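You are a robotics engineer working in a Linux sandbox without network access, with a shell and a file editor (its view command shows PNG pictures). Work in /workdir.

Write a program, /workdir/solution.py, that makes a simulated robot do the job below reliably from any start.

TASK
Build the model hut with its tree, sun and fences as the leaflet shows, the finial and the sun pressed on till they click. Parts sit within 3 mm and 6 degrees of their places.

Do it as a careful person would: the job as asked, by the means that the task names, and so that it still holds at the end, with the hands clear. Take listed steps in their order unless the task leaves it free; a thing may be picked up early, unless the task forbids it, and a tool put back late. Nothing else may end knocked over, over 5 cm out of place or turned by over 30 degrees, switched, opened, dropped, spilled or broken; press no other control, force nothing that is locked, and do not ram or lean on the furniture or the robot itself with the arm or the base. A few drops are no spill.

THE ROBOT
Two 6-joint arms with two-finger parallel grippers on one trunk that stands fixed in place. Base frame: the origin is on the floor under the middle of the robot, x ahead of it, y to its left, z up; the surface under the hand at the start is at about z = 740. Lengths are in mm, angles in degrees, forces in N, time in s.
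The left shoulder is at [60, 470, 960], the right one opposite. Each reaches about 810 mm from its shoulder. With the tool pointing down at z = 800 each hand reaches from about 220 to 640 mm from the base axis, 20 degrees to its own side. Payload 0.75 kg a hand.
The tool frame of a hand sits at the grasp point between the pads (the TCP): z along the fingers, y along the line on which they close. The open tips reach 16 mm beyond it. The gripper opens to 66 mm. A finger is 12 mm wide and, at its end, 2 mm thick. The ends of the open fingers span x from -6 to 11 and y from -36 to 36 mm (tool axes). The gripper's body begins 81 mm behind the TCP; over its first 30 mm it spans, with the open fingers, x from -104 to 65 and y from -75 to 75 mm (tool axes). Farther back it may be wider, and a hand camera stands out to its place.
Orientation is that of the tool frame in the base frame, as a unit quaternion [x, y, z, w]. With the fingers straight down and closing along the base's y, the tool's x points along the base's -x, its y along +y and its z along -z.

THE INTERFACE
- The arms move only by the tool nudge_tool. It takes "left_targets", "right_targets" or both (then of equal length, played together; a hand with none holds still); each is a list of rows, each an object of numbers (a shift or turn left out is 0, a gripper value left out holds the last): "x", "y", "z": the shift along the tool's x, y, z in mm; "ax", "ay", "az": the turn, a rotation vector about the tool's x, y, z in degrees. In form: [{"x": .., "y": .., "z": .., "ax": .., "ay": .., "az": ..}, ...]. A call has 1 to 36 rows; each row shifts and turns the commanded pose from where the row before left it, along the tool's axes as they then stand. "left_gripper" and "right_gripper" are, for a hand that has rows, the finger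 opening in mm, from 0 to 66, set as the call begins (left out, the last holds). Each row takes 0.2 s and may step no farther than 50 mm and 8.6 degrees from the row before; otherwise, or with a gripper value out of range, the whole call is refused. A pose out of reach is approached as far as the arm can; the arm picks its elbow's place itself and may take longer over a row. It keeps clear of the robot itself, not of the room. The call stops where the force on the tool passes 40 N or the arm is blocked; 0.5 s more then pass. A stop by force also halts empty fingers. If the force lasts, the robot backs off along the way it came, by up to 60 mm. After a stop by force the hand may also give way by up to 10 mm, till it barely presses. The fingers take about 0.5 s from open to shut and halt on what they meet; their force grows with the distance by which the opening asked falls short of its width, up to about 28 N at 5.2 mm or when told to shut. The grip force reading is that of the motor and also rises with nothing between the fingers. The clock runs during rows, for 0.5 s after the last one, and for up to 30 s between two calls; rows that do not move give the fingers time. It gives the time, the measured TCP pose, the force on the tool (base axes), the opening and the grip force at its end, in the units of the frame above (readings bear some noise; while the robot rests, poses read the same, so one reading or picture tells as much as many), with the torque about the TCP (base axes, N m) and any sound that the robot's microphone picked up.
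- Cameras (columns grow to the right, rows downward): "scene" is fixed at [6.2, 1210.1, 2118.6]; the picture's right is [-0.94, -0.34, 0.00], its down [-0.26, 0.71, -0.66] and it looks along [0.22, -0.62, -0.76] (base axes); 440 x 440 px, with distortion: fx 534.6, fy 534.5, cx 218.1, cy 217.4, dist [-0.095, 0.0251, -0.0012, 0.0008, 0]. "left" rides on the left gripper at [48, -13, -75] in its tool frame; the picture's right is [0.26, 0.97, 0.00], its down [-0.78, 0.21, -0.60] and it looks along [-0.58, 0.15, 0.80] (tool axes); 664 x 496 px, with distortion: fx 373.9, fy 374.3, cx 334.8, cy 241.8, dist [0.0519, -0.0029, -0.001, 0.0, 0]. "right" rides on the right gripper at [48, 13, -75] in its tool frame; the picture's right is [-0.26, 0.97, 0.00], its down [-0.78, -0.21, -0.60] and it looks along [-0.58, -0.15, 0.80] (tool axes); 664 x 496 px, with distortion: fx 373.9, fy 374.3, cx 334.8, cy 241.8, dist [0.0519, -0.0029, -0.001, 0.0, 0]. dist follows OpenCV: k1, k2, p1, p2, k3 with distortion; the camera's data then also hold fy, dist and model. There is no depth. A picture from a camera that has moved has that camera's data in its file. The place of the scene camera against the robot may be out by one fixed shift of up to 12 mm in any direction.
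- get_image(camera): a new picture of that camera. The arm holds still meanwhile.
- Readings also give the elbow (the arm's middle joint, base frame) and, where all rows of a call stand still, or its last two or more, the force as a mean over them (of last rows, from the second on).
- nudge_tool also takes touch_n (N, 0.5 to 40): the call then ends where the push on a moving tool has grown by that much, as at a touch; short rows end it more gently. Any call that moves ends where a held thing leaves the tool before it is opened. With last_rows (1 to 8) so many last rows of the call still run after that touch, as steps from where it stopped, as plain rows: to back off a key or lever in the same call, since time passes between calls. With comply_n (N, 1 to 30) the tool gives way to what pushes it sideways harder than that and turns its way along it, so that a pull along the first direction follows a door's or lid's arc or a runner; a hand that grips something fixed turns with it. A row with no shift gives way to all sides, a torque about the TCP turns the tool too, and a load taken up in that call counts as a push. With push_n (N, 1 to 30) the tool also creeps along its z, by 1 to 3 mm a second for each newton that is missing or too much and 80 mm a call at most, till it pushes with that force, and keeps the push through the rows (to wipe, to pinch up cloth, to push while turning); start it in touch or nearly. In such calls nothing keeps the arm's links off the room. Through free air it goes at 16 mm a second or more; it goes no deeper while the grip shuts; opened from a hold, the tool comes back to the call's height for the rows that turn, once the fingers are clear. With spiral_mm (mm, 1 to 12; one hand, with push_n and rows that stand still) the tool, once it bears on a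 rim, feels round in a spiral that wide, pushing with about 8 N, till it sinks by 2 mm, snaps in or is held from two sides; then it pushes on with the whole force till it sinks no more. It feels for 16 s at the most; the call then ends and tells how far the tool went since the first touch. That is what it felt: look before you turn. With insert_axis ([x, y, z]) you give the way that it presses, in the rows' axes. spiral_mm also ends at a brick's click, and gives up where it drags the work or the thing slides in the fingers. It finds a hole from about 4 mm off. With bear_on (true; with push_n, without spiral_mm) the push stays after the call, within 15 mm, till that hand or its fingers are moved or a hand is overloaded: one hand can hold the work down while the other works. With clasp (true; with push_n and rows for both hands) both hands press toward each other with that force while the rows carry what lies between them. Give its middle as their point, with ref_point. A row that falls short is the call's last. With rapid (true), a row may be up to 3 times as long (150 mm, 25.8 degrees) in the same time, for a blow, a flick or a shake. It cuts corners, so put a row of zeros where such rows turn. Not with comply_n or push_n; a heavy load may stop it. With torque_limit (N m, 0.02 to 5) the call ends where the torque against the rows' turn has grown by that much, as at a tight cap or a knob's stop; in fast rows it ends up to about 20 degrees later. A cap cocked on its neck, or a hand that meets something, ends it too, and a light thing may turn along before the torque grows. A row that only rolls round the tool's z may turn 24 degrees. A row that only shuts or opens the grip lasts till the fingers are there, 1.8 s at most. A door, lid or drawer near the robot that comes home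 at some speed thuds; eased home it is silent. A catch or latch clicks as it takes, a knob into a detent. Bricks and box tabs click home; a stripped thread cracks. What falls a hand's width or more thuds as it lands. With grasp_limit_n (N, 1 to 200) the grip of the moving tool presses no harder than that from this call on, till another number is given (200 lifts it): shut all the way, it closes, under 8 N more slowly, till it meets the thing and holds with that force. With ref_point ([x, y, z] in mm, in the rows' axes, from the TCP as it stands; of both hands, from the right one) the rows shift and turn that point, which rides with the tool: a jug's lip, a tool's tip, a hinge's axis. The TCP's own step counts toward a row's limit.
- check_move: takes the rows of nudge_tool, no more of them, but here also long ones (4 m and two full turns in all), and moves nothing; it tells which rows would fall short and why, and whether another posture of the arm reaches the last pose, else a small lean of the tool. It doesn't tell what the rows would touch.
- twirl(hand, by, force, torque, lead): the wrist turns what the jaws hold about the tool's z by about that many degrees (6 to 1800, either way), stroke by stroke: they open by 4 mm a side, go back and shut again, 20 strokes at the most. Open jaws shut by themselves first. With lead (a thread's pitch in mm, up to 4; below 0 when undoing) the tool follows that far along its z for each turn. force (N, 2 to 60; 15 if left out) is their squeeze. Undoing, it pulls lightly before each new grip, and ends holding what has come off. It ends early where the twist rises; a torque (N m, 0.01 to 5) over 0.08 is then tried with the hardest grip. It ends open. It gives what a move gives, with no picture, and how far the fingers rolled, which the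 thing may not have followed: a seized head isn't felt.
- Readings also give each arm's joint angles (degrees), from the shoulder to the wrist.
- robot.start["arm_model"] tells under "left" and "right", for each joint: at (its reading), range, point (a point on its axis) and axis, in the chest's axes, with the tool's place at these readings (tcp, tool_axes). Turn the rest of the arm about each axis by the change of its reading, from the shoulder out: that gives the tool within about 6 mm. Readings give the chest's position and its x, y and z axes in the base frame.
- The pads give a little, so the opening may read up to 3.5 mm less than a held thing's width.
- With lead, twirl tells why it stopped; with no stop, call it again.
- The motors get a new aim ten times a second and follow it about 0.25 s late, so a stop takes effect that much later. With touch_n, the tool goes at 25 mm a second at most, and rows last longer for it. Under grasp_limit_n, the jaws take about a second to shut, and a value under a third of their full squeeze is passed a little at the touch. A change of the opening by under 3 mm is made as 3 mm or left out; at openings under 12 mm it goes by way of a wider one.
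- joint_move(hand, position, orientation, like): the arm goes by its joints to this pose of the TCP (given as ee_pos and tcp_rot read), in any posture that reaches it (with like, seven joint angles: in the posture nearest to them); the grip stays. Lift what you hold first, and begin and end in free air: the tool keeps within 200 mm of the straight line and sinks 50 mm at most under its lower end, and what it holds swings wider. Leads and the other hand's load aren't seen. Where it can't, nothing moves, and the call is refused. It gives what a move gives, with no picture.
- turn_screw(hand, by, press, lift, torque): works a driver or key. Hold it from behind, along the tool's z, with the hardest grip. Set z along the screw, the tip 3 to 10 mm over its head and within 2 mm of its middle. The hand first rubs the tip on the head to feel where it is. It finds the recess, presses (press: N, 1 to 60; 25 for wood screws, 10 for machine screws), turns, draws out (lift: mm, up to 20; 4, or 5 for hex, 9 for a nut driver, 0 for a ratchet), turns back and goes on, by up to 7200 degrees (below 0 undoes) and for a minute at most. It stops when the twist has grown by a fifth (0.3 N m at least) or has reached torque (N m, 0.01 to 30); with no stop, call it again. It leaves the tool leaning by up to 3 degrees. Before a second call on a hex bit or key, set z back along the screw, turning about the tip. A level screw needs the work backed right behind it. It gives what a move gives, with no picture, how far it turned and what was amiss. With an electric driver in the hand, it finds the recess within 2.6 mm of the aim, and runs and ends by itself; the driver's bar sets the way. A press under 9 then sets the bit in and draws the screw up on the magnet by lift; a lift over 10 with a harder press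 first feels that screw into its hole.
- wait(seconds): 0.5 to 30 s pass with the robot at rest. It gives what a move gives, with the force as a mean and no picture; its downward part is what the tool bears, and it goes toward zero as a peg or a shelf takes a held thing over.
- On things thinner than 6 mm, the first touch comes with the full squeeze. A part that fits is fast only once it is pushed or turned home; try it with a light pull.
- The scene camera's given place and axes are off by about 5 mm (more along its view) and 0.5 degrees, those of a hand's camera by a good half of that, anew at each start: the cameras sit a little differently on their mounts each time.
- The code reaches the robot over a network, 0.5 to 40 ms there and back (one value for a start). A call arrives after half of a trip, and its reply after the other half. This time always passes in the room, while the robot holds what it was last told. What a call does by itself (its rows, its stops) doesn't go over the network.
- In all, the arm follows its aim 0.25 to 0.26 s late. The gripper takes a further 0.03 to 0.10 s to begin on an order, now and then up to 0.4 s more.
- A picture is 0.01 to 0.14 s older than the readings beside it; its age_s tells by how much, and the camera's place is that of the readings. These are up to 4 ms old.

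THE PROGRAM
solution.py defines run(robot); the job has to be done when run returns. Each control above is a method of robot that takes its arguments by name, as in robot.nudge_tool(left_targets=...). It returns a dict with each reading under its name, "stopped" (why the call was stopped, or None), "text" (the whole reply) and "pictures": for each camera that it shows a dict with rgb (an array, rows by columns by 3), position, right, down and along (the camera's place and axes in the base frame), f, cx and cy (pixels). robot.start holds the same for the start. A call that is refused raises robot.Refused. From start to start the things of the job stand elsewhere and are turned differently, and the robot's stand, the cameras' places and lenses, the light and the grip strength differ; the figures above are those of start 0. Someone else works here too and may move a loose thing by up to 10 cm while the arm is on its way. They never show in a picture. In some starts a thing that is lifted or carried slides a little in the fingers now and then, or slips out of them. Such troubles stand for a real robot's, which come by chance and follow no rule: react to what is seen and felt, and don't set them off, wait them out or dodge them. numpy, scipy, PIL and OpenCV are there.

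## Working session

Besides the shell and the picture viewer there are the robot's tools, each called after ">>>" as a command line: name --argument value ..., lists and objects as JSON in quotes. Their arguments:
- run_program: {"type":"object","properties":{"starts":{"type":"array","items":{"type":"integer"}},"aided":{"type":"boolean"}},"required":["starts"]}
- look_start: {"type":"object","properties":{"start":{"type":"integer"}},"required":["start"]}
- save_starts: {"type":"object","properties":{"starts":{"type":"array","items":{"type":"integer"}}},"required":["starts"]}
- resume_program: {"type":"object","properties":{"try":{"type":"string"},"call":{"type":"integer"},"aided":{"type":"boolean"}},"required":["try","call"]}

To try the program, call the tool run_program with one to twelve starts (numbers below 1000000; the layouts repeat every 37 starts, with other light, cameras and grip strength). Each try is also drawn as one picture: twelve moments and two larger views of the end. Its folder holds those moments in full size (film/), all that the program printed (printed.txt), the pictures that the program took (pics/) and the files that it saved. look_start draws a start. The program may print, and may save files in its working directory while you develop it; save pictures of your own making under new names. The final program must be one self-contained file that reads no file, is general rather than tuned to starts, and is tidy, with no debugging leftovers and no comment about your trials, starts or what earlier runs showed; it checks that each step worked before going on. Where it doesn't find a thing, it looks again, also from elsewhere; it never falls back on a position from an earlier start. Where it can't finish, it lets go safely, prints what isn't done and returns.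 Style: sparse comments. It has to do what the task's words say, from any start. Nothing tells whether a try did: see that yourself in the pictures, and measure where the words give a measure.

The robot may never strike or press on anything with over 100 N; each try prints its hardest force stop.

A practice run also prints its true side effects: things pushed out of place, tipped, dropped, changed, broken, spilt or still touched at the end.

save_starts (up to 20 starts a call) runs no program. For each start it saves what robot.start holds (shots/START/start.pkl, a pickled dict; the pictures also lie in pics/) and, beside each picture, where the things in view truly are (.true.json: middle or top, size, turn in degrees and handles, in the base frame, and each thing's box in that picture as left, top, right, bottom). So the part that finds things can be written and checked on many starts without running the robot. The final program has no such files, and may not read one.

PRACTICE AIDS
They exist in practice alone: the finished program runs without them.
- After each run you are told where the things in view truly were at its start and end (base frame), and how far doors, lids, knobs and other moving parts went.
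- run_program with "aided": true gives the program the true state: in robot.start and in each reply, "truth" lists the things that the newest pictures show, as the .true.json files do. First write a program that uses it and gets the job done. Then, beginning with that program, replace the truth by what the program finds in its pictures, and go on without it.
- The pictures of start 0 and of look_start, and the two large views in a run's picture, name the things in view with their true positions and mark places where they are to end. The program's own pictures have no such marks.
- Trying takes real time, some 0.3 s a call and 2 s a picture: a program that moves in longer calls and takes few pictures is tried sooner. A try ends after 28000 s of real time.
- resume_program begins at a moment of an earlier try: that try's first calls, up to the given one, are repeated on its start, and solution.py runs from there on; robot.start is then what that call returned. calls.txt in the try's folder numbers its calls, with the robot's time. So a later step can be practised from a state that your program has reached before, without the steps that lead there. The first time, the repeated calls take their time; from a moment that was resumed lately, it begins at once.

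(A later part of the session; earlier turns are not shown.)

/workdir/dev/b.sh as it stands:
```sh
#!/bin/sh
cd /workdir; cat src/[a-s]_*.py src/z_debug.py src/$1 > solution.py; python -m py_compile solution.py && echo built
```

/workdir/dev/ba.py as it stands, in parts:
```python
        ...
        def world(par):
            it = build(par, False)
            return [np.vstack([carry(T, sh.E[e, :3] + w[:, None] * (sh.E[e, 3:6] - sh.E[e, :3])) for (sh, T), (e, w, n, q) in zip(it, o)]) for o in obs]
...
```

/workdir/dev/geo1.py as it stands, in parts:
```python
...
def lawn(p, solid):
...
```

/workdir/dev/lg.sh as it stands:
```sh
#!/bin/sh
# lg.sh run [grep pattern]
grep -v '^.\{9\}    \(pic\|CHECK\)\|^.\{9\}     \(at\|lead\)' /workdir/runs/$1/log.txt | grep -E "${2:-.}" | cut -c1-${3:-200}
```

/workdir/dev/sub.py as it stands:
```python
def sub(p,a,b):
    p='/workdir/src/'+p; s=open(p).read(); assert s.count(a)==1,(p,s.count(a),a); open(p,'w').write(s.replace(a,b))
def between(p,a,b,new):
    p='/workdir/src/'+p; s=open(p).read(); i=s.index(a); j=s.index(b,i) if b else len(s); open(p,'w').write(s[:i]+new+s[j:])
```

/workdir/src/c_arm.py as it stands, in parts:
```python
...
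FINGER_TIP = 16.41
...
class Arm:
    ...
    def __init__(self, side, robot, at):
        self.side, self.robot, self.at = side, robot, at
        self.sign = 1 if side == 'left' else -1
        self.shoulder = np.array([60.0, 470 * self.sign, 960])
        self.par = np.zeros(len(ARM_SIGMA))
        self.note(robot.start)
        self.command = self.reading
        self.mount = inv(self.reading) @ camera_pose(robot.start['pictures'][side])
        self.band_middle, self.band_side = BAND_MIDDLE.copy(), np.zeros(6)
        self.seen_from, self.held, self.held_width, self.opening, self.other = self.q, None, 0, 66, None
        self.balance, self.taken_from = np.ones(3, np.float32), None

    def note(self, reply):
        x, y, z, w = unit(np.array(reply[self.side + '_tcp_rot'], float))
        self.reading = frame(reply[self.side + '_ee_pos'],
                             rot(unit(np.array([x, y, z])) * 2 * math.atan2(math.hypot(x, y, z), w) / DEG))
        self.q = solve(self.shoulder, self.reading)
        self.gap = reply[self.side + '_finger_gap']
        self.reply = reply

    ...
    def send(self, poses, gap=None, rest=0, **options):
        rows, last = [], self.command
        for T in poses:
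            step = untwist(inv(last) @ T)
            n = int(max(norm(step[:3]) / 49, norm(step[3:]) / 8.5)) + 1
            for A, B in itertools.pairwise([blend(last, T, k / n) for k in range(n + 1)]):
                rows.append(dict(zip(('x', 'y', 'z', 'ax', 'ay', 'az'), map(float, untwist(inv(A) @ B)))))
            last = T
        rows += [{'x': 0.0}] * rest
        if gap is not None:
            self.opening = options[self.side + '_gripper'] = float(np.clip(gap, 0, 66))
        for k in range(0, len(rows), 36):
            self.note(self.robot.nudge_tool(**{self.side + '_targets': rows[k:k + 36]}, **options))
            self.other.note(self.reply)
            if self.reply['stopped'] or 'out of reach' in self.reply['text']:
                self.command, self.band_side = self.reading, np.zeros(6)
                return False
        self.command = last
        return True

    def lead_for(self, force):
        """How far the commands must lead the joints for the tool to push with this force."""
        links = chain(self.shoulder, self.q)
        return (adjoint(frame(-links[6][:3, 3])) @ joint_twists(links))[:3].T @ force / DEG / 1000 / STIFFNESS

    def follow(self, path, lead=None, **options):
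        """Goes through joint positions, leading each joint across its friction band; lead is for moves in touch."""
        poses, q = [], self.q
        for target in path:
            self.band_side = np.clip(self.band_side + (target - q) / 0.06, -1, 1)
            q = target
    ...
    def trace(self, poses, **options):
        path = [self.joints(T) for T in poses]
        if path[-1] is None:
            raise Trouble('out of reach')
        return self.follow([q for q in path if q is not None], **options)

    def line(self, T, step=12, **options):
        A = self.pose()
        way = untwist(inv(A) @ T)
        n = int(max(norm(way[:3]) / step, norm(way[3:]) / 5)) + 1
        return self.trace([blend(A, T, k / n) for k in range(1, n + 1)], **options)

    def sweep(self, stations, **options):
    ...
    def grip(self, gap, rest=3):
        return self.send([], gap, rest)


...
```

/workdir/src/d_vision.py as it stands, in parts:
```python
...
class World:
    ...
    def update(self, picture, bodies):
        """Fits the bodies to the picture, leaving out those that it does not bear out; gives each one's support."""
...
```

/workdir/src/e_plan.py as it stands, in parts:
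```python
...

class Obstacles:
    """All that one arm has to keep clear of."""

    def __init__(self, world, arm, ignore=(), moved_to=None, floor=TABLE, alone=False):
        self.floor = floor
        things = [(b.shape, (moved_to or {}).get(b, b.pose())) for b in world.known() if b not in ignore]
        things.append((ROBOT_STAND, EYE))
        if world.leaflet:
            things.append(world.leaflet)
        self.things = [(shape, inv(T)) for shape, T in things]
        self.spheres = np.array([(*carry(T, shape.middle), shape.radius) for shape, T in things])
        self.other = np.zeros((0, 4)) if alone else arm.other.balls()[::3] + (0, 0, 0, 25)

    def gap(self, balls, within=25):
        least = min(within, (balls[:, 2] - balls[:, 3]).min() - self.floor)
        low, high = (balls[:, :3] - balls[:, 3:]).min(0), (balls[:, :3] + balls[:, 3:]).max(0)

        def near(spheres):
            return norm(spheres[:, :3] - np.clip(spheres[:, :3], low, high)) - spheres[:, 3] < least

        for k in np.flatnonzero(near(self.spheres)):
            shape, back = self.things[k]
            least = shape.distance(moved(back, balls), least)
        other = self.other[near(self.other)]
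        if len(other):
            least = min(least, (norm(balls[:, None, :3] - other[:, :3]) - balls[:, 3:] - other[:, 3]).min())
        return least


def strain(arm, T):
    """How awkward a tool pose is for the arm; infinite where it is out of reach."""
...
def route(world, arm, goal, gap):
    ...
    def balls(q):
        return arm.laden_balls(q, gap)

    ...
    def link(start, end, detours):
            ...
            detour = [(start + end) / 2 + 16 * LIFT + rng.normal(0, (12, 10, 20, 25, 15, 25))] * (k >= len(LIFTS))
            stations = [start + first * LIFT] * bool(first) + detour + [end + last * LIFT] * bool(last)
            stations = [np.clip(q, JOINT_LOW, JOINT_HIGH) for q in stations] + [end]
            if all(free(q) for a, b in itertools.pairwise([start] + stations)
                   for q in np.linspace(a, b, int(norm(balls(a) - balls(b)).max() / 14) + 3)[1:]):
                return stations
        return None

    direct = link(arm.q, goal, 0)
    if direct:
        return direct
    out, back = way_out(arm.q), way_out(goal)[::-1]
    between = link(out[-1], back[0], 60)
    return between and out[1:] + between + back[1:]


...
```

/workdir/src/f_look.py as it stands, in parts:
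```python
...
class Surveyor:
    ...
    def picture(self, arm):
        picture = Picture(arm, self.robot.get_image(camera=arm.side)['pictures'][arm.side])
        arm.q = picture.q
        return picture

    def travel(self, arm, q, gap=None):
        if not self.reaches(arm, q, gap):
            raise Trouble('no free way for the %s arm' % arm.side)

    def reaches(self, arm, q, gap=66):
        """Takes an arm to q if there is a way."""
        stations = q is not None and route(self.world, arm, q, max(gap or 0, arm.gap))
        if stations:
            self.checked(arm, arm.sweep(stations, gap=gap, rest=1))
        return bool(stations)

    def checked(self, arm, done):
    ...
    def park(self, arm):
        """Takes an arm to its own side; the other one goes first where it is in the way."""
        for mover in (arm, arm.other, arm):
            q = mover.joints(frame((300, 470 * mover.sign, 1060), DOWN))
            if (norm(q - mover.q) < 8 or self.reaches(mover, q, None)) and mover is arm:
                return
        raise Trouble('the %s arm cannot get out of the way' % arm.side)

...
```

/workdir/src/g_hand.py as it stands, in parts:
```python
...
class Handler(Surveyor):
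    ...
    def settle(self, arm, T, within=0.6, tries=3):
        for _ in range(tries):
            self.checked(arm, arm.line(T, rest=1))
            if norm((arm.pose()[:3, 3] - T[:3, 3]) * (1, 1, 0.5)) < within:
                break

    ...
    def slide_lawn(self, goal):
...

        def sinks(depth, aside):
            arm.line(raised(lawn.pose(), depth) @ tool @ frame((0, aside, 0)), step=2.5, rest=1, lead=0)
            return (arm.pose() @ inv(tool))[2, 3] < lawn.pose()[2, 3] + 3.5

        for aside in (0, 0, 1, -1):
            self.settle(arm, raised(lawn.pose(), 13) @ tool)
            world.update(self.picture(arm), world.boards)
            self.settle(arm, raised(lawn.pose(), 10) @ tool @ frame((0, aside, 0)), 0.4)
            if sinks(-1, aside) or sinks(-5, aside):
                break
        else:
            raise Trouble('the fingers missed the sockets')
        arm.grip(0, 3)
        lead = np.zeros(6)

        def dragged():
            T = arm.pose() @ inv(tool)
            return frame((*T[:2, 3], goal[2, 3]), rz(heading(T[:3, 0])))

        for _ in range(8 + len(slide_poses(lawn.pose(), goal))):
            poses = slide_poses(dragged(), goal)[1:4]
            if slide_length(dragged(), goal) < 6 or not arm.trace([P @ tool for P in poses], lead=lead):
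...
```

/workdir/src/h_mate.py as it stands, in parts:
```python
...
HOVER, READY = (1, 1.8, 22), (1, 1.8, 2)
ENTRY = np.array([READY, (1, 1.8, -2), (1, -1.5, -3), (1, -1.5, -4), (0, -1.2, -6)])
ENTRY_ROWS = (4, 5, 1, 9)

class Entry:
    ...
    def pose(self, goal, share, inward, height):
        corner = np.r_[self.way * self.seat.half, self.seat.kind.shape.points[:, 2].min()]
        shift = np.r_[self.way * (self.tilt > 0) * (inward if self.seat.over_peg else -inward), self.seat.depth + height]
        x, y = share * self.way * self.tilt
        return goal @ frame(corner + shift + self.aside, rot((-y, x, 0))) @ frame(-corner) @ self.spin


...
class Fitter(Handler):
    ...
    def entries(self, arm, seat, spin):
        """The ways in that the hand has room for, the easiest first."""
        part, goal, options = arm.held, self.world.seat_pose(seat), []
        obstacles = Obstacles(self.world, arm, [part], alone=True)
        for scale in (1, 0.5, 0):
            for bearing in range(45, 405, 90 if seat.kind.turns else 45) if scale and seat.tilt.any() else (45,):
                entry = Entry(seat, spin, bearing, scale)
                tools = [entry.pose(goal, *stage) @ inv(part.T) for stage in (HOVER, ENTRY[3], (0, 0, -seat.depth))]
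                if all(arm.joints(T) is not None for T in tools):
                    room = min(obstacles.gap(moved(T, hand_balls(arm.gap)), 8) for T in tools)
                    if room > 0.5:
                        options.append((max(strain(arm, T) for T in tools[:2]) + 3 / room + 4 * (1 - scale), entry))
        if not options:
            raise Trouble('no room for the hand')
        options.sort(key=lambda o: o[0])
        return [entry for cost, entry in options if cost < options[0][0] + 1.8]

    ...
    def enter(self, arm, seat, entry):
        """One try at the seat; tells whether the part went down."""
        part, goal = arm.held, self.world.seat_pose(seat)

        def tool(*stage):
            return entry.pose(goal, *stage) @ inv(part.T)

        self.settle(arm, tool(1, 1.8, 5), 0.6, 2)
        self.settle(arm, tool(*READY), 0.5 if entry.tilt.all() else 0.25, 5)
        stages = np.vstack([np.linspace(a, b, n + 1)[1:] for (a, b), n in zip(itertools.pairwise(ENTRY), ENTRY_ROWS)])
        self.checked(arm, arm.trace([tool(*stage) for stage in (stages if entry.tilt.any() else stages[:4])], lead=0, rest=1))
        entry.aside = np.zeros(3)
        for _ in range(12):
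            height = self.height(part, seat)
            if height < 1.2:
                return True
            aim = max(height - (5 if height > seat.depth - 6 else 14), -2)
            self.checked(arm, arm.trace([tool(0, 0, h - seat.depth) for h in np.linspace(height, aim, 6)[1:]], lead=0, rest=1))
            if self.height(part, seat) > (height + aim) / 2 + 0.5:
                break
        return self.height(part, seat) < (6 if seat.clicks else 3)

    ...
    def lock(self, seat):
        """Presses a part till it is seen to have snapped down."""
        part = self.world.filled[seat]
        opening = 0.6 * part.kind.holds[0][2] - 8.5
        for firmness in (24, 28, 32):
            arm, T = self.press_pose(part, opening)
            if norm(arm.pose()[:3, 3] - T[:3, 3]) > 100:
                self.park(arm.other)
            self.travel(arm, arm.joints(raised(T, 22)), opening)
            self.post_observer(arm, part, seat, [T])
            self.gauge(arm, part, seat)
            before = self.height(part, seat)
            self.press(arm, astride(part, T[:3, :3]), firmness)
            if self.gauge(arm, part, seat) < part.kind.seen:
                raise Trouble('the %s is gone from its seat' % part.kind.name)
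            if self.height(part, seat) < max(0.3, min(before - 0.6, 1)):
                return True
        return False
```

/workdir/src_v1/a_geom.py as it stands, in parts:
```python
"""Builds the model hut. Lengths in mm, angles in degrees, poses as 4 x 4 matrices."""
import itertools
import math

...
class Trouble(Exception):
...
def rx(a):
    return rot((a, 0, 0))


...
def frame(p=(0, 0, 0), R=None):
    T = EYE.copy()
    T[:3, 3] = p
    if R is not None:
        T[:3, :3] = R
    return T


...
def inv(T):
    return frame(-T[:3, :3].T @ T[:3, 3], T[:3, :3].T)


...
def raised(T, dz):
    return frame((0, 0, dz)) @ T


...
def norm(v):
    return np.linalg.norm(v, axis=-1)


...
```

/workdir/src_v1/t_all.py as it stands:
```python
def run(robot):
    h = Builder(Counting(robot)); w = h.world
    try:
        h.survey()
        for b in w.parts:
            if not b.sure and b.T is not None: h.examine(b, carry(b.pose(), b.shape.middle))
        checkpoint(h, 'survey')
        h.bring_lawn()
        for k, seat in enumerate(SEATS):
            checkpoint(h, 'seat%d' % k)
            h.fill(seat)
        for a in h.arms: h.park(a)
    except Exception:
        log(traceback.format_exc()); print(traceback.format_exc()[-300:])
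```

```bash
cd /workdir/dev; cat > /tmp/e1.py <<'EOF'
from sub import *
sub('c_arm.py', """            if self.reply['stopped'] or 'out of reach' in self.reply['text']:
                self.command, self.band_side = self.reading, np.zeros(6)
                return False
        self.command = last
        return True
""", """            if self.reply['stopped'] or 'out of reach' in self.reply['text']:
                self.command, self.band_side = self.reading, np.zeros(6)
                self.adrift = not self.reply['stopped']
                self.catch_up()
                return False
        self.command = last
        return True

    def catch_up(self):
        \"\"\"A row that falls short leaves the robot's own command unknown; this sets it to the pose that is read.\"\"\"
        if self.adrift:
            reading, (position, orientation, joints) = self.reading, (self.reply[self.side + name] for name in ('_ee_pos', '_tcp_rot', '_joint angles'))
            with contextlib.suppress(self.robot.Refused):
                self.note(self.robot.joint_move(hand=self.side, position=position, orientation=orientation, like=joints))
                self.command, self.band_side, self.adrift = reading, np.zeros(6), False
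""")
sub('c_arm.py', "        self.command = self.reading\n", "        self.command, self.adrift = self.reading, False\n")
sub('a_geom.py', "import itertools\n", "import contextlib\nimport itertools\n")
sub('e_plan.py', """        other = self.other[near(self.other)]
        if len(other):
            least = min(least, (norm(balls[:, None, :3] - other[:, :3]) - balls[:, 3:] - other[:, 3]).min())
        return least
""", """        return min(least, between(balls, self.other[near(self.other)]))
""")
sub('e_plan.py', "class Obstacles:", """def between(balls, others):
    return (norm(balls[:, None, :3] - others[:, :3]) - balls[:, 3:] - others[:, 3]).min(initial=np.inf)


class Obstacles:""")
sub('e_plan.py', """    direct = link(arm.q, goal, 0)
""", """    if between(balls(goal), obstacles.other) < 0:
        return None
    direct = link(arm.q, goal, 0)
""")
sub('f_look.py', """        if not self.reaches(arm, q, gap):
            raise Trouble('no free way for the %s arm' % arm.side)
""", """        if not self.reaches(arm, q, gap):
            self.park(arm.other)
            if not self.reaches(arm, q, gap):
                raise Trouble('no free way for the %s arm' % arm.side)
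""")
sub('f_look.py', """            self.checked(arm, arm.sweep(stations, gap=gap, rest=1))
""", """            self.checked(arm, arm.sweep(stations, gap=gap, rest=1))
            arm.catch_up()
""")
sub('h_mate.py', """            if norm(arm.pose()[:3, 3] - T[:3, 3]) > 100:
                self.park(arm.other)
""", "")
sub('h_mate.py', "max(strain(arm, T) for T in tools[:2]) + 3 / room", "min(30, max(strain(arm, T) for T in tools[:2])) + 3 / room")
sub('h_mate.py', """ENTRY = np.array([READY, (1, 1.8, -2), (1, -1.5, -3), (1, -1.5, -4), (0, -1.2, -6)])
ENTRY_ROWS = (4, 5, 1, 9)""", """ENTRY = np.array([READY, (1, 1.8, -4), (1, -1.8, -4.5), (1, -1.8, -5), (0, -1.3, -7)])
ENTRY_ROWS = (5, 5, 1, 9)""")
sub('h_mate.py', "else stages[:4])]", "else stages[:ENTRY_ROWS[0]])]")
between('h_mate.py', "        entry.aside = np.zeros(3)\n", "        return self.height(part, seat) < (6", """        entry.aside, firmer = np.zeros(3), 0
        for _ in range(12):
            height = self.height(part, seat)
            if height < 1.2:
                return True
            aim = max(height - (5 if height > seat.depth - 6 else 14), -2)
            self.checked(arm, arm.trace([tool(0, 0, h - seat.depth) for h in np.linspace(height, aim - firmer, 6)[1:]], lead=0, rest=1))
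            if self.height(part, seat) > (height + aim) / 2 + 0.5:
                if firmer or self.height(part, seat) > max(0.75 * seat.depth, seat.depth - 8):
                    break
                firmer = 5
""")
between('g_hand.py', "        def sinks(depth, aside):", "        arm.grip(0, 3)\n", """        first = np.sign((arm.shoulder - arm.pose()[:3, 3]) @ arm.pose()[:3, 1])
        tip = frame((2.7, 33 * first, FINGER_TIP))

        def tipped(tilt, aside, height):
            return raised(lawn.pose(), height) @ tool @ tip @ frame((0, first * aside, 0), rx(first * tilt)) @ inv(tip)

        # One finger goes in first and is drawn against its socket's wall, which brings the other over its own.
        for _ in range(3):
            self.settle(arm, tipped(8, 5, 15), 1.5)
            world.update(self.picture(arm), world.boards)
            for stage in ((8, 5, 1), (8, -3.5, 1), (0, -3.5, -3)):
                self.checked(arm, arm.line(tipped(*stage), step=2, rest=1, lead=0))
            if (arm.pose() @ inv(tool))[2, 3] < lawn.pose()[2, 3] + 2.5:
                break
            arm.line(raised(arm.pose(), 15), step=4)
        else:
            raise Trouble('the fingers missed the sockets')
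""")
EOF
python /tmp/e1.py; grep -n "between" ../src/*.py | head -20
```

```text
../src/a_geom.py:200:        between = unit(ring + np.roll(ring, -1, 0))
../src/a_geom.py:203:        N = np.array([level(between * dz, -dr) for dr, dz in slope])
../src/a_geom.py:226:        """Least gap between the shape and balls given as rows of x, y, z, radius."""
../src/e_plan.py:89:    between = link(out[-1], back[0], 60)
../src/e_plan.py:90:    return between and out[1:] + between + back[1:]
../src/e_plan.py:122:    """The way up that keeps the open fingers beside what lies between them."""
../src/g_hand.py:99:        """Pinches the lawn between two sockets and slides it toward the goal."""Traceback (most recent call last):
  File "/tmp/e1.py", line 1, in <module>
    from sub import *
ModuleNotFoundError: No module named 'sub'
```

```bash
cd /workdir/dev; sed -i 's/min(least, between(balls/min(least, apart(balls/; s/def between(balls/def apart(balls/; s/if between(balls(goal)/if apart(balls(goal)/' /tmp/e1.py; PYTHONPATH=. python /tmp/e1.py && ./b.sh t_all.py; sed -n 96,135p ../src/g_hand.py
```

```text
built
        self.set_down(arm, *min(options, key=lambda o: o[0])[1:])

    def slide_lawn(self, goal):
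        """Pinches the lawn between two sockets and slides it toward the goal."""
        world, lawn = self.world, self.lawn
        grip = lawn_grip(world, goal)
        if grip is None:
            return
        arm, tool, goal = grip
        self.park(arm.other)
        self.travel(arm, arm.joints(raised(lawn.pose(), 35) @ tool), 66)
        if self.refit([self.picture(arm)], lawn, NUDGED) < LAWN.seen:
            raise Trouble('the lawn is not where it was')

        first = np.sign((arm.shoulder - arm.pose()[:3, 3]) @ arm.pose()[:3, 1])
        tip = frame((2.7, 33 * first, FINGER_TIP))

        def tipped(tilt, aside, height):
            return raised(lawn.pose(), height) @ tool @ tip @ frame((0, first * aside, 0), rx(first * tilt)) @ inv(tip)

        # One finger goes in first and is drawn against its socket's wall, which brings the other over its own.
        for _ in range(3):
            self.settle(arm, tipped(8, 5, 15), 1.5)
            world.update(self.picture(arm), world.boards)
            for stage in ((8, 5, 1), (8, -3.5, 1), (0, -3.5, -3)):
                self.checked(arm, arm.line(tipped(*stage), step=2, rest=1, lead=0))
            if (arm.pose() @ inv(tool))[2, 3] < lawn.pose()[2, 3] + 2.5:
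                break
            arm.line(raised(arm.pose(), 15), step=4)
        else:
            raise Trouble('the fingers missed the sockets')
        arm.grip(0, 3)
        lead = np.zeros(6)

        def dragged():
            T = arm.pose() @ inv(tool)
            return frame((*T[:2, 3], goal[2, 3]), rz(heading(T[:3, 0])))

        for _ in range(8 + len(slide_poses(lawn.pose(), goal))):
            poses = slide_poses(dragged(), goal)[1:4]
```

>>> run_program --starts '[7,10,11,12,16,18]'

```text
start 7: the program ran to its end; ended at 2252 s after 1244 calls; force stops 0; side effects: none; picture: runs/026_start7/film.png
truly, at the start (base frame, mm): model lawn middle [521.0, 17.0, 753.0], turned -93.0 degrees; grooved corner post middle [340.0, 450.0, 789.0], turned -80.0 degrees; grooved corner post middle [350.0, 395.0, 789.0], turned -80.0 degrees; grooved corner post middle [360.0, 340.0, 789.0], turned -80.0 degrees; grooved corner post middle [370.0, 285.0, 789.0], turned -80.0 degrees; door wall middle [481.0, 446.0, 783.0], turned -80.0 degrees; window wall middle [501.0, 338.0, 783.0], turned -80.0 degrees; plain wall middle [555.0, 459.0, 783.0], turned -80.0 degrees; plain wall middle [574.0, 351.0, 783.0], turned -80.0 degrees; picket fence middle [410.0, 433.0, 770.0], turned -80.0 degrees; picket fence middle [430.0, 325.0, 770.0], turned -80.0 degrees; large roof tier middle [538.0, -240.0, 772.0], turned -89.0 degrees; medium roof tier middle [384.0, -236.0, 776.0], turned -89.0 degrees; small roof tier middle [366.0, -426.0, 773.0], turned 168.0 degrees; tree trunk middle [459.0, -388.0, 801.0], turned -89.0 degrees; large tree crown middle [517.0, -375.0, 769.0], turned -89.0 degrees
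truly, at the end (base frame, mm): model lawn middle [369.0, 15.0, 753.0], turned -92.0 degrees; grooved corner post middle [345.0, -4.0, 795.0], turned -3.0 degrees; grooved corner post middle [348.0, 80.0, 795.0], turned -92.0 degrees; grooved corner post middle [432.0, 76.0, 795.0], turned 178.0 degrees; door wall middle [347.0, 38.0, 801.0], turned -93.0 degrees; plain wall middle [390.0, 78.0, 801.0], turned -2.0 degrees; picket fence middle [293.0, 96.0, 778.0], turned -92.0 degrees; picket fence middle [288.0, -16.0, 778.0], turned -92.0 degrees; large roof tier middle [390.0, 34.0, 851.0], turned -63.0 degrees; medium roof tier middle [391.0, 34.0, 876.0], turned -42.0 degrees; small roof tier middle [391.0, 34.0, 898.0], turned -48.0 degrees; large tree crown middle [405.0, -94.0, 839.0], turned -62.0 degrees; small tree crown middle [405.0, -94.0, 863.0], turned -46.0 degrees; sun pole middle [447.0, 140.0, 829.0], turned -114.0 degrees; roof finial middle [391.0, 34.0, 912.0], turned 11.0 degrees; wooden sun middle [447.0, 140.0, 909.0], turned 71.0 degrees
Looking again: the medium roof slipped out of the fingers.
Looking again: the medium roof slipped out of the fingers.
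Looking again: the medium roof slipped out of the fingers.
Looking again: the sun does not go in.
Looking again: the sun does not go in.
Not done: a large roof sits askew.

start 10: the program ran to its end; ended at 1946 s after 890 calls; force stops 3, the hardest at 46 N; side effects: hut lawn on the floor; hut post0 on the floor; hut post1 on the floor; hut post2 on the floor; hut post3 on the floor; hut wall1 on the floor; picture: runs/026_start10/film.png
truly, at the start (base frame, mm): model lawn middle [490.0, 72.0, 753.0], turned -89.0 degrees; grooved corner post middle [355.0, 503.0, 789.0], turned -95.0 degrees; grooved corner post middle [351.0, 447.0, 789.0], turned -95.0 degrees; grooved corner post middle [346.0, 391.0, 789.0], turned -95.0 degrees; grooved corner post middle [342.0, 335.0, 789.0], turned -95.0 degrees; door wall middle [490.0, 463.0, 783.0], turned -95.0 degrees; window wall middle [482.0, 354.0, 783.0], turned -95.0 degrees; plain wall middle [565.0, 457.0, 783.0], turned -95.0 degrees; plain wall middle [556.0, 348.0, 783.0], turned -95.0 degrees; picket fence middle [419.0, 469.0, 770.0], turned -95.0 degrees; picket fence middle [410.0, 359.0, 770.0], turned -95.0 degrees; large roof tier middle [537.0, -177.0, 772.0], turned -91.0 degrees; medium roof tier middle [383.0, -167.0, 776.0], turned -91.0 degrees; small roof tier middle [363.0, -295.0, 775.0], turned -91.0 degrees; tree trunk middle [453.0, -322.0, 801.0], turned -91.0 degrees; large tree crown middle [511.0, -311.0, 769.0], turned -91.0 degrees
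truly, at the end (base frame, mm): model lawn middle [256.0, 253.0, 27.0], turned -52.0 degrees; grooved corner post middle [464.0, 637.0, 10.0], turned -160.0 degrees; door wall middle [533.0, 591.0, 783.0], turned -103.0 degrees; window wall middle [509.0, 484.0, 783.0], turned -103.0 degrees; plain wall middle [551.0, 97.0, 775.0], turned 88.0 degrees; picket fence middle [463.0, 607.0, 770.0], turned -103.0 degrees; picket fence middle [439.0, 500.0, 770.0], turned -103.0 degrees; large roof tier middle [537.0, -177.0, 772.0], turned -91.0 degrees; medium roof tier middle [383.0, -167.0, 776.0], turned -91.0 degrees; small roof tier middle [363.0, -295.0, 775.0], turned -91.0 degrees; tree trunk middle [453.0, -322.0, 801.0], turned -91.0 degrees; large tree crown middle [511.0, -311.0, 769.0], turned -91.0 degrees; small tree crown middle [670.0, -342.0, 753.0], turned -176.0 degrees; sun pole middle [559.0, 529.0, 821.0], turned -103.0 degrees; roof finial middle [454.0, -274.0, 771.0], turned -91.0 degrees; wooden sun middle [474.0, 244.0, 755.0], turned 87.0 degrees
Looking again: the fingers missed the sockets.
Looking again: the fingers missed the sockets.
Looking again: the fingers missed the sockets.
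Looking again: the fingers missed the sockets.
Looking again: the fingers missed the sockets.
Looking again: the plain wall does not go in.
Looking again: the arm was stopped.
Looking again: the arm was stopped.
Looking again: the arm was stopped.
Looking again: no way to take the plain wall.
Looking again: the plain wall does not sit right.
Not done: a post sits askew; a plain wall is not in place; a plain wall is not in place; a door wall is not in place; a window wall is not in place; a large roof is not in place; a medium roof is not in place; a small roof is not in place; a finial is not in place; a pole is not in place; a trunk is not in place; a large crown is not in place; a small crown is not in place; a sun is not in place; a fence is not in place; a fence is not in place.

start 11: the program ran to its end; ended at 1618 s after 827 calls; force stops 0; side effects: none; picture: runs/026_start11/film.png
truly, at the start (base frame, mm): model lawn middle [455.0, 115.0, 753.0], turned -8.0 degrees; grooved corner post middle [347.0, 496.0, 789.0], turned -86.0 degrees; grooved corner post middle [351.0, 440.0, 789.0], turned -86.0 degrees; grooved corner post middle [354.0, 384.0, 789.0], turned -86.0 degrees; grooved corner post middle [358.0, 328.0, 789.0], turned -86.0 degrees; door wall middle [487.0, 476.0, 783.0], turned -86.0 degrees; window wall middle [494.0, 366.0, 783.0], turned -86.0 degrees; plain wall middle [561.0, 481.0, 783.0], turned -86.0 degrees; plain wall middle [569.0, 371.0, 783.0], turned -86.0 degrees; picket fence middle [415.0, 471.0, 770.0], turned -86.0 degrees; picket fence middle [422.0, 361.0, 770.0], turned -86.0 degrees; large roof tier middle [545.0, -182.0, 772.0], turned -98.0 degrees; medium roof tier middle [394.0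, -153.0, 776.0], turned -98.0 degrees; small roof tier middle [359.0, -278.0, 775.0], turned -98.0 degrees; tree trunk middle [444.0, -316.0, 801.0], turned -98.0 degrees; large tree crown middle [504.0, -311.0, 769.0], turned -98.0 degrees
truly, at the end (base frame, mm): model lawn middle [406.0, 154.0, 753.0], turned -7.0 degrees; grooved corner post middle [423.0, 128.0, 795.0], turned 83.0 degrees; grooved corner post middle [433.0, 212.0, 795.0], turned 173.0 degrees; window wall middle [428.0, 170.0, 801.0], turned 83.0 degrees; picket fence middle [319.0, 84.0, 778.0], turned -7.0 degrees; picket fence middle [430.0, 71.0, 778.0], turned 173.0 degrees; large roof tier middle [387.0, 177.0, 851.0], turned -142.0 degrees; medium roof tier middle [387.0, 177.0, 876.0], turned 37.0 degrees; small roof tier middle [387.0, 176.0, 898.0], turned 25.0 degrees; tree trunk middle [518.0, 181.0, 809.0], turned -36.0 degrees; large tree crown middle [518.0, 181.0, 839.0], turned -37.0 degrees; small tree crown middle [518.0, 181.0, 863.0], turned 129.0 degrees; roof finial middle [387.0, 176.0, 912.0], turned 28.0 degrees; hut wall board middle [458.0, 419.0, 749.0], turned -86.0 degrees; hut roof board middle [464.0, -218.0, 749.0], turned -98.0 degrees
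The model is built.

start 12: the program ran to its end; ended at 1754 s after 957 calls; force stops 0; side effects: none; picture: runs/026_start12/film.png
truly, at the start (base frame, mm): model lawn middle [469.0, 1.0, 753.0], turned -78.0 degrees; grooved corner post middle [331.0, 449.0, 789.0], turned -86.0 degrees; grooved corner post middle [335.0, 393.0, 789.0], turned -86.0 degrees; grooved corner post middle [338.0, 337.0, 789.0], turned -86.0 degrees; grooved corner post middle [342.0, 281.0, 789.0], turned -86.0 degrees; door wall middle [471.0, 428.0, 783.0], turned -86.0 degrees; window wall middle [478.0, 319.0, 783.0], turned -86.0 degrees; plain wall middle [546.0, 433.0, 783.0], turned -86.0 degrees; plain wall middle [553.0, 323.0, 783.0], turned -86.0 degrees; picket fence middle [399.0, 424.0, 770.0], turned -86.0 degrees; picket fence middle [406.0, 314.0, 770.0], turned -86.0 degrees; large roof tier middle [540.0, -288.0, 772.0], turned -96.0 degrees; medium roof tier middle [388.0, -263.0, 776.0], turned -96.0 degrees; small roof tier middle [334.0, -421.0, 775.0], turned 66.0 degrees; tree trunk middle [443.0, -424.0, 801.0], turned -96.0 degrees; large tree crown middle [502.0, -419.0, 769.0], turned -96.0 degrees
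truly, at the end (base frame, mm): model lawn middle [360.0, 3.0, 753.0], turned -82.0 degrees; grooved corner post middle [339.0, -21.0, 795.0], turned 8.0 degrees; grooved corner post middle [327.0, 63.0, 795.0], turned -82.0 degrees; grooved corner post middle [423.0, -9.0, 795.0], turned 98.0 degrees; grooved corner post middle [411.0, 74.0, 795.0], turned -172.0 degrees; door wall middle [333.0, 21.0, 801.0], turned -82.0 degrees; plain wall middle [370.0, 68.0, 801.0], turned 8.0 degrees; picket fence middle [270.0, 68.0, 778.0], turned -82.0 degrees; picket fence middle [286.0, -42.0, 778.0], turned -82.0 degrees; large roof tier middle [377.0, 27.0, 850.0], turned -67.0 degrees; medium roof tier middle [376.0, 26.0, 875.0], turned -52.0 degrees; small roof tier middle [377.0, 27.0, 897.0], turned 178.0 degrees; tree trunk middle [415.0, -99.0, 809.0], turned -47.0 degrees; large tree crown middle [414.0, -99.0, 839.0], turned -52.0 degrees; small tree crown middle [414.0, -99.0, 863.0], turned -17.0 degrees; sun pole middle [414.0, 140.0, 829.0], turned -125.0 degrees
Looking again: the fingers missed the sockets.
Looking again: the fingers missed the sockets.
Looking again: the fingers missed the sockets.
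Not done: a post sits askew.

start 16: the program ran to its end; ended at 1450 s after 761 calls; force stops 0; side effects: none; picture: runs/026_start16/film.png
truly, at the start (base frame, mm): model lawn middle [463.0, -2.0, 753.0], turned 162.0 degrees; grooved corner post middle [340.0, 428.0, 789.0], turned -87.0 degrees; grooved corner post middle [343.0, 372.0, 789.0], turned -87.0 degrees; grooved corner post middle [346.0, 316.0, 789.0], turned -87.0 degrees; grooved corner post middle [349.0, 260.0, 789.0], turned -87.0 degrees; window wall middle [485.0, 297.0, 783.0], turned -87.0 degrees; plain wall middle [554.0, 411.0, 783.0], turned -87.0 degrees; plain wall middle [560.0, 301.0, 783.0], turned -87.0 degrees; picket fence middle [407.0, 402.0, 770.0], turned -87.0 degrees; picket fence middle [414.0, 293.0, 770.0], turned -87.0 degrees; large roof tier middle [534.0, -249.0, 772.0], turned -90.0 degrees; medium roof tier middle [380.0, -241.0, 776.0], turned -90.0 degrees; small roof tier middle [356.0, -400.0, 775.0], turned 168.0 degrees; tree trunk middle [452.0, -395.0, 801.0], turned -90.0 degrees; large tree crown middle [510.0, -383.0, 769.0], turned -90.0 degrees; small tree crown middle [655.0, -405.0, 753.0], turned 20.0 degrees
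truly, at the end (base frame, mm): model lawn middle [415.0, 67.0, 753.0], turned 175.0 degrees; grooved corner post middle [397.0, 93.0, 795.0], turned -95.0 degrees; grooved corner post middle [390.0, 9.0, 795.0], turned -5.0 degrees; grooved corner post middle [474.0, 2.0, 795.0], turned 85.0 degrees; window wall middle [393.0, 51.0, 801.0], turned 85.0 degrees; plain wall middle [432.0, 5.0, 801.0], turned 175.0 degrees; picket fence middle [500.0, 140.0, 778.0], turned -5.0 degrees; picket fence middle [388.0, 150.0, 778.0], turned -5.0 degrees; large roof tier middle [437.0, 46.0, 850.0], turned -80.0 degrees; medium roof tier middle [437.0, 46.0, 875.0], turned -140.0 degrees; small roof tier middle [438.0, 46.0, 897.0], turned 104.0 degrees; tree trunk middle [304.0, 37.0, 809.0], turned -64.0 degrees; large tree crown middle [304.0, 37.0, 839.0], turned -52.0 degrees; small tree crown middle [304.0, 37.0, 863.0], turned 76.0 degrees; sun pole middle [534.0, -12.0, 829.0], turned -152.0 degrees; roof finial middle [438.0, 46.0, 912.0], turned 55.0 degrees
Looking again: the large crown is not where it was.
Not done: a sun sits askew.

start 18: the program ran to its end; ended at 2134 s after 1120 calls; force stops 0; side effects: none; picture: runs/026_start18/film.png
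truly, at the start (base frame, mm): model lawn middle [448.0, 74.0, 753.0], turned -167.0 degrees; grooved corner post middle [339.0, 477.0, 789.0], turned -83.0 degrees; grooved corner post middle [345.0, 422.0, 789.0], turned -83.0 degrees; grooved corner post middle [352.0, 366.0, 789.0], turned -83.0 degrees; grooved corner post middle [358.0, 310.0, 789.0], turned -83.0 degrees; door wall middle [479.0, 464.0, 783.0], turned -83.0 degrees; window wall middle [492.0, 355.0, 783.0], turned -83.0 degrees; plain wall middle [554.0, 473.0, 783.0], turned -83.0 degrees; plain wall middle [567.0, 364.0, 783.0], turned -83.0 degrees; picket fence middle [408.0, 456.0, 770.0], turned -83.0 degrees; picket fence middle [420.0, 347.0, 770.0], turned -83.0 degrees; large roof tier middle [530.0, -184.0, 772.0], turned -97.0 degrees; medium roof tier middle [378.0, -159.0, 776.0], turned -97.0 degrees; small roof tier middle [328.0, -326.0, 775.0], turned -94.0 degrees; tree trunk middle [432.0, -320.0, 801.0], turned -97.0 degrees; large tree crown middle [491.0, -315.0, 769.0], turned -97.0 degrees
truly, at the end (base frame, mm): model lawn middle [416.0, 133.0, 753.0], turned -166.0 degrees; grooved corner post middle [390.0, 152.0, 795.0], turned -75.0 degrees; grooved corner post middle [411.0, 70.0, 795.0], turned 14.0 degrees; grooved corner post middle [493.0, 91.0, 795.0], turned 105.0 degrees; window wall middle [401.0, 111.0, 801.0], turned 104.0 degrees; plain wall middle [452.0, 81.0, 801.0], turned -165.0 degrees; picket fence middle [471.0, 230.0, 778.0], turned 14.0 degrees; picket fence middle [363.0, 202.0, 778.0], turned 14.0 degrees; large roof tier middle [442.0, 121.0, 850.0], turned 0.0 degrees; medium roof tier middle [441.0, 120.0, 875.0], turned 45.0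 degrees; small roof tier middle [441.0, 121.0, 897.0], turned 38.0 degrees; tree trunk middle [321.0, 67.0, 809.0], turned -44.0 degrees; large tree crown middle [321.0, 67.0, 839.0], turned -31.0 degrees; small tree crown middle [321.0, 67.0, 863.0], turned -151.0 degrees; sun pole middle [556.0, 92.0, 829.0], turned 151.0 degrees; roof finial middle [441.0, 121.0, 912.0], turned 41.0 degrees
Looking again: no room for the hand.
Looking again: the finial is not where it was.
Looking again: the finial is not to be seen.
Looking again: no room for the hand.
Not done: a pole sits askew; a sun sits askew.
```

```bash
cd /workdir; dev/lg.sh 026_start10 'TROUBLE|REPLY|EXAMINE|SLIDE|slid|False|weak|LOCK|INSPECT|PUT|TAKE|GAUGE|SURVEY' 220
```

```text
   0    0 SURVEY 1 pic 1
  30  107 EXAMINE small crown True [ 676. -336.  766.] [ 679.2 -333.7  765.2] yaw -165 tilt 179.5 pic 14
  37  136 EXAMINE sun True [472. 256. 755.] [474.9 258.4 769.1] yaw -13 tilt 152.2 pic 17
  37  141 SLIDE [493.  79. 766.] yaw -89 tilt 0.0 to [363.  69. 766.] yaw -89 tilt 0.0
  59  167 TROUBLE the fingers missed the sockets | slide_lawn < bring_lawn pic 21
  59  168 SURVEY 2 pic 22
  84  223 SLIDE [493.3  79.  766. ] yaw -89 tilt 0.0 to [363.3  69.  766. ] yaw -89 tilt 0.0
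 107  255 TROUBLE the fingers missed the sockets | slide_lawn < bring_lawn pic 37
 107  255 SURVEY 3 pic 38
 130  312 SLIDE [493.3  79.1 766. ] yaw -89 tilt 0.0 to [363.3  69.1 766. ] yaw -89 tilt 0.0
 153  344 TROUBLE the fingers missed the sockets | slide_lawn < bring_lawn pic 52
 153  344 SURVEY 4 pic 53
 176  403 SLIDE [493.3  79.2 766. ] yaw -89 tilt 0.0 to [363.3  69.2 766. ] yaw -89 tilt 0.0
 199  433 TROUBLE the fingers missed the sockets | slide_lawn < bring_lawn pic 67
 199  433 SURVEY 5 pic 68
 222  483 SLIDE [493.5  78.9 766. ] yaw -89 tilt 0.0 to [363.5  68.9 766. ] yaw -89 tilt 0.0
 245  515 TROUBLE the fingers missed the sockets | slide_lawn < bring_lawn pic 82
 245  515 SURVEY 6 pic 83
 268  570 TAKE post left cost 1.5 lean 10 [ 0.  0. 50.] 20 36 36 from [341.4 340.2 748. ] yaw -4 tilt 0.0 to [552. 144. 754.] pic 94
 290  609  ENTER pos False [-1. -1.] [7 7] [ 0.27  0.42 10.44  0.23 -0.22  0.01]
 306  629 GAUGE post 0.96 [-0.21 -0.05 -0.04 -0.01 -0.04 -0.06] misfit 0.08 pic 101
 306  630 TAKE post left cost 3.3 lean 30 [ 0.  0. 62.] 20 36 36 from [344.6 396.2 748. ] yaw -4 tilt 0.0 to [553.  61. 754.] pic 102
 333  674 GAUGE post 0.98 [-0.12  0.07  0.03 -0.13  0.09 -0.06] misfit 0.06 pic 107
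 333  674 TAKE post left cost 1.3 lean 0 [ 0.  0. 50.] 20 36 36 from [348.9 451.6 748. ] yaw -4 tilt 0.0 to [468. 143. 754.] pic 108
 360  719 GAUGE post 0.94 [ 0.14 -0.18  0.11  0.09  0.01 -0.37] misfit 0.10 pic 113
 360  719 TAKE post left cost 1.5 lean 10 [ 0.  0. 50.] 20 36 36 from [351.5 508.1 748. ] yaw -4 tilt 0.0 to [470.  59. 754.] pic 114
 384  762 GAUGE post 0.98 [-0.07  0.13  0.21 -0.04  0.03  0.15] misfit 0.09 pic 119
 384  762 TAKE plain wall left cost 2.4 lean 30 [ 0.  0. 60.] 6 22 22 from [555.9 355.4 748. ] yaw 86 tilt 0.0 to [555. 103. 766.] pic 120
 408  801  ENTER pw False [-1. -1.] [3.5 0. ] [ 1.27  1.06 70.39  0.47 -0.4   0.02]
 421  818  ENTER pw False [-1. -1.] [3.5 0. ] [ 2.75  0.24 70.72  0.38 -0.5  -0.11]
 434  834  ENTER pw False [1. 1.] [3.5 0. ] [ 1.84  1.42 71.41  0.29 -0.67 -0.13]
 447  851  ENTER pw False [-1.  1.] [3.5 0. ] [ 1.91 -0.55 71.63  0.1  -0.47 -0.17]
 464  878  ENTER pw False [1. 1.] [3.5 0. ] [ 3.34  2.93 13.38  0.58 -1.2   0.  ]
 477  895  ENTER pw False [1. 1.] [3.5 0. ] [ 2.6   1.54 71.36  0.32 -0.62  0.34]
 490  910  ENTER pw False [-1.  1.] [3.5 0. ] [ 4.01  0.69 70.3   0.47 -0.68  0.22]
 503  925  ENTER pw False [-1. -1.] [3.5 0. ] [ 1.23 -0.17 64.03  0.16 -0.39  0.04]
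 516  941  ENTER pw False [1. 1.] [3.5 0. ] [ 1.65  1.26 71.1   0.47 -0.6   0.03]
 534  965  ENTER pw False [1. 1.] [3.5 0. ] [ 2.55  3.08 14.43  0.63 -0.83  0.24]
 534  965 TROUBLE the plain wall does not go in | mate < fill pic 141
 539  974 PUT AWAY plain wall
 544  989 REPLY stopped in row 4 (left hand): the force on the tool passed its limit at 40 N (the readings are from after the stop); the commanded pose is now the measured one ["left joints allow a turn about the tool's 
 544  989 TROUBLE the arm was stopped | checked < settle < set_down < put_away < clear_hands pic 143
 544  989 PUT AWAY plain wall
 549 1002 REPLY stopped in row 4 (left hand): the force on the tool passed its limit at 44 N (the readings are from after the stop); the commanded pose is now the measured one ["left joints allow a turn about the tool's 
 549 1002 TROUBLE the arm was stopped | checked < settle < set_down < put_away < clear_hands pic 145
 549 1002 PUT AWAY plain wall
 552 1022 REPLY stopped in row 14 (left hand): the force on the tool passed its limit at 46 N (the readings are from after the stop); the commanded pose is now the measured one ["left joints allow a turn about the tool's
 552 1022 TROUBLE the arm was stopped | checked < reaches < travel < set_down < put_away < clear_hands pic 146
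 552 1022 PUT AWAY plain wall
 563 1049 SURVEY 7 pic 150
 594 1130 EXAMINE plain wall True [332.  72. 755.] [294.5  51.8 767.3] yaw 100 tilt 87.1 pic 163
 600 1150 EXAMINE post False [554. 145. 794.] [553.9 145.1 753.1] yaw -89 tilt 0.6 pic 166
 601 1155 REPLY None ["left joints allow a turn about the tool's z of: [220.0, -120.0]", 'heard: thud, thud', 'stops so far: 3, the hardest at 46 N']
 606 1171 EXAMINE post False [312. 368. 750.] [553.9 145.  753.1] yaw -89 tilt 0.6 pic 169
 612 1189 EXAMINE post False [236. 256. 762.] [553.9 145.  753.1] yaw -89 tilt 0.6 pic 172
 619 1205 EXAMINE post False [ 472. -604.  750.] [553.9 145.1 753.1] yaw -89 tilt 0.6 pic 175
 627 1233 EXAMINE post False [554.  62. 795.] [553.6  61.8 753.9] yaw -179 tilt 0.2 pic 178
 633 1250 EXAMINE post False [312. 368. 750.] [553.6  61.8 753.9] yaw -179 tilt 0.2 pic 181
 641 1271 EXAMINE post False [ 468. -588.  774.] [553.6  61.8 753.9] yaw -179 tilt 0.2 pic 184
 648 1291 EXAMINE post False [236. 256. 762.] [553.6  61.8 753.9] yaw -179 tilt 0.2 pic 187
 654 1309 EXAMINE post False [467. 143. 795.] [467.1 143.1 754. ] yaw 1 tilt 0.1 pic 190
 660 1331 EXAMINE post False [312. 372. 750.] [467.1 143.1 754. ] yaw 1 tilt 0.1 pic 193
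 667 1354 EXAMINE post False [ 468. -592.  774.] [467.1 143.2 754. ] yaw 1 tilt 0.1 pic 196
 674 1377 EXAMINE post False [236. 256. 762.] [467.1 143.2 754. ] yaw 1 tilt 0.1 pic 199
 680 1399 EXAMINE post False [469.  60. 795.] [468.6  59.4 753.8] yaw 92 tilt 0.3 pic 202
 686 1419 EXAMINE post False [312. 372. 750.] [468.6  59.4 753.8] yaw 92 tilt 0.3 pic 205
 693 1439 EXAMINE post False [ 472. -604.  750.] [468.6  59.4 753.8] yaw 92 tilt 0.3 pic 208
 700 1459 EXAMINE post False [236. 256. 762.] [468.6  59.4 753.8] yaw 92 tilt 0.3 pic 211
 700 1461 TROUBLE no way to take the plain wall | fill pic 211
 700 1461 SURVEY 8 pic 212
 730 1548 EXAMINE plain wall False [328.  58. 769.] [294.4  51.9 767.4] yaw 100 tilt 87.1 pic 225
 736 1567 EXAMINE post False [554. 145. 794.] [553.9 145.  753.1] yaw -89 tilt 0.6 pic 228
 743 1584 EXAMINE post False [ 604. -576.  762.] [553.9 145.  753.1] yaw -89 tilt 0.6 pic 231
 750 1603 EXAMINE post False [248. 408. 750.] [553.9 145.  753.1] yaw -89 tilt 0.6 pic 234
 756 1622 EXAMINE post False [200. 216. 762.] [553.9 145.  753.1] yaw -89 tilt 0.6 pic 237
 763 1648 EXAMINE post False [553.  62. 795.] [553.6  61.7 753.9] yaw -179 tilt 0.2 pic 240
 771 1670 EXAMINE post False [ 604. -576.  762.] [553.6  61.7 753.9] yaw -179 tilt 0.2 pic 243
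 778 1694 EXAMINE post False [248. 408. 750.] [553.6  61.7 753.9] yaw -179 tilt 0.2 pic 246
 784 1711 EXAMINE post False [200. 216. 762.] [553.6  61.7 753.9] yaw -179 tilt 0.2 pic 249
 790 1727 EXAMINE post False [467. 143. 795.] [467.1 143.1 754.1] yaw 1 tilt 0.1 pic 252
 791 1730 REPLY None ["left joints allow a turn about the tool's z of: [170.0, -170.0]", 'heard: thud, thud', 'stops so far: 3, the hardest at 46 N']
 797 1741 EXAMINE post False [ 604. -576.  762.] [467.1 143.1 754.1] yaw 1 tilt 0.1 pic 255
 804 1755 EXAMINE post False [248. 408. 750.] [467.1 143.1 754.1] yaw 1 tilt 0.1 pic 258
 810 1765 EXAMINE post False [200. 216. 762.] [467.1 143.1 754.1] yaw 1 tilt 0.1 pic 261
 816 1778 EXAMINE post False [469.  60. 795.] [468.6  59.3 753.8] yaw 92 tilt 0.3 pic 264
 824 1794 EXAMINE post False [ 600. -564.  774.] [468.6  59.3 753.8] yaw 92 tilt 0.3 pic 267
 831 1806 EXAMINE post False [200. 216. 762.] [468.6  59.3 753.8] yaw 92 tilt 0.3 pic 270
 837 1818 EXAMINE post False [248. 404. 750.] [468.5  59.3 753.8] yaw 92 tilt 0.3 pic 273
 837 1821 TAKE plain wall left cost 1.5 lean 0 [ 0.  0. 52.] 6 22 22 from [604.5 584.  748. ] yaw 78 tilt 0.0 to [397. 220. 740.] pic 274
 858 1848 TAKE plain wall left cost 2.4 lean 30 [ 0.  0. 60.] 6 22 22 from [397.3 219.8 739.9] yaw 45 tilt 0.0 to [554. 104. 766.] pic 278
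 887 1887 GAUGE plain wall 0.27 [-0.  0. -0.  0.  0.  0.] misfit 0.76 pic 283
 887 1887 TROUBLE the plain wall does not sit right | mate < fill pic 283
```

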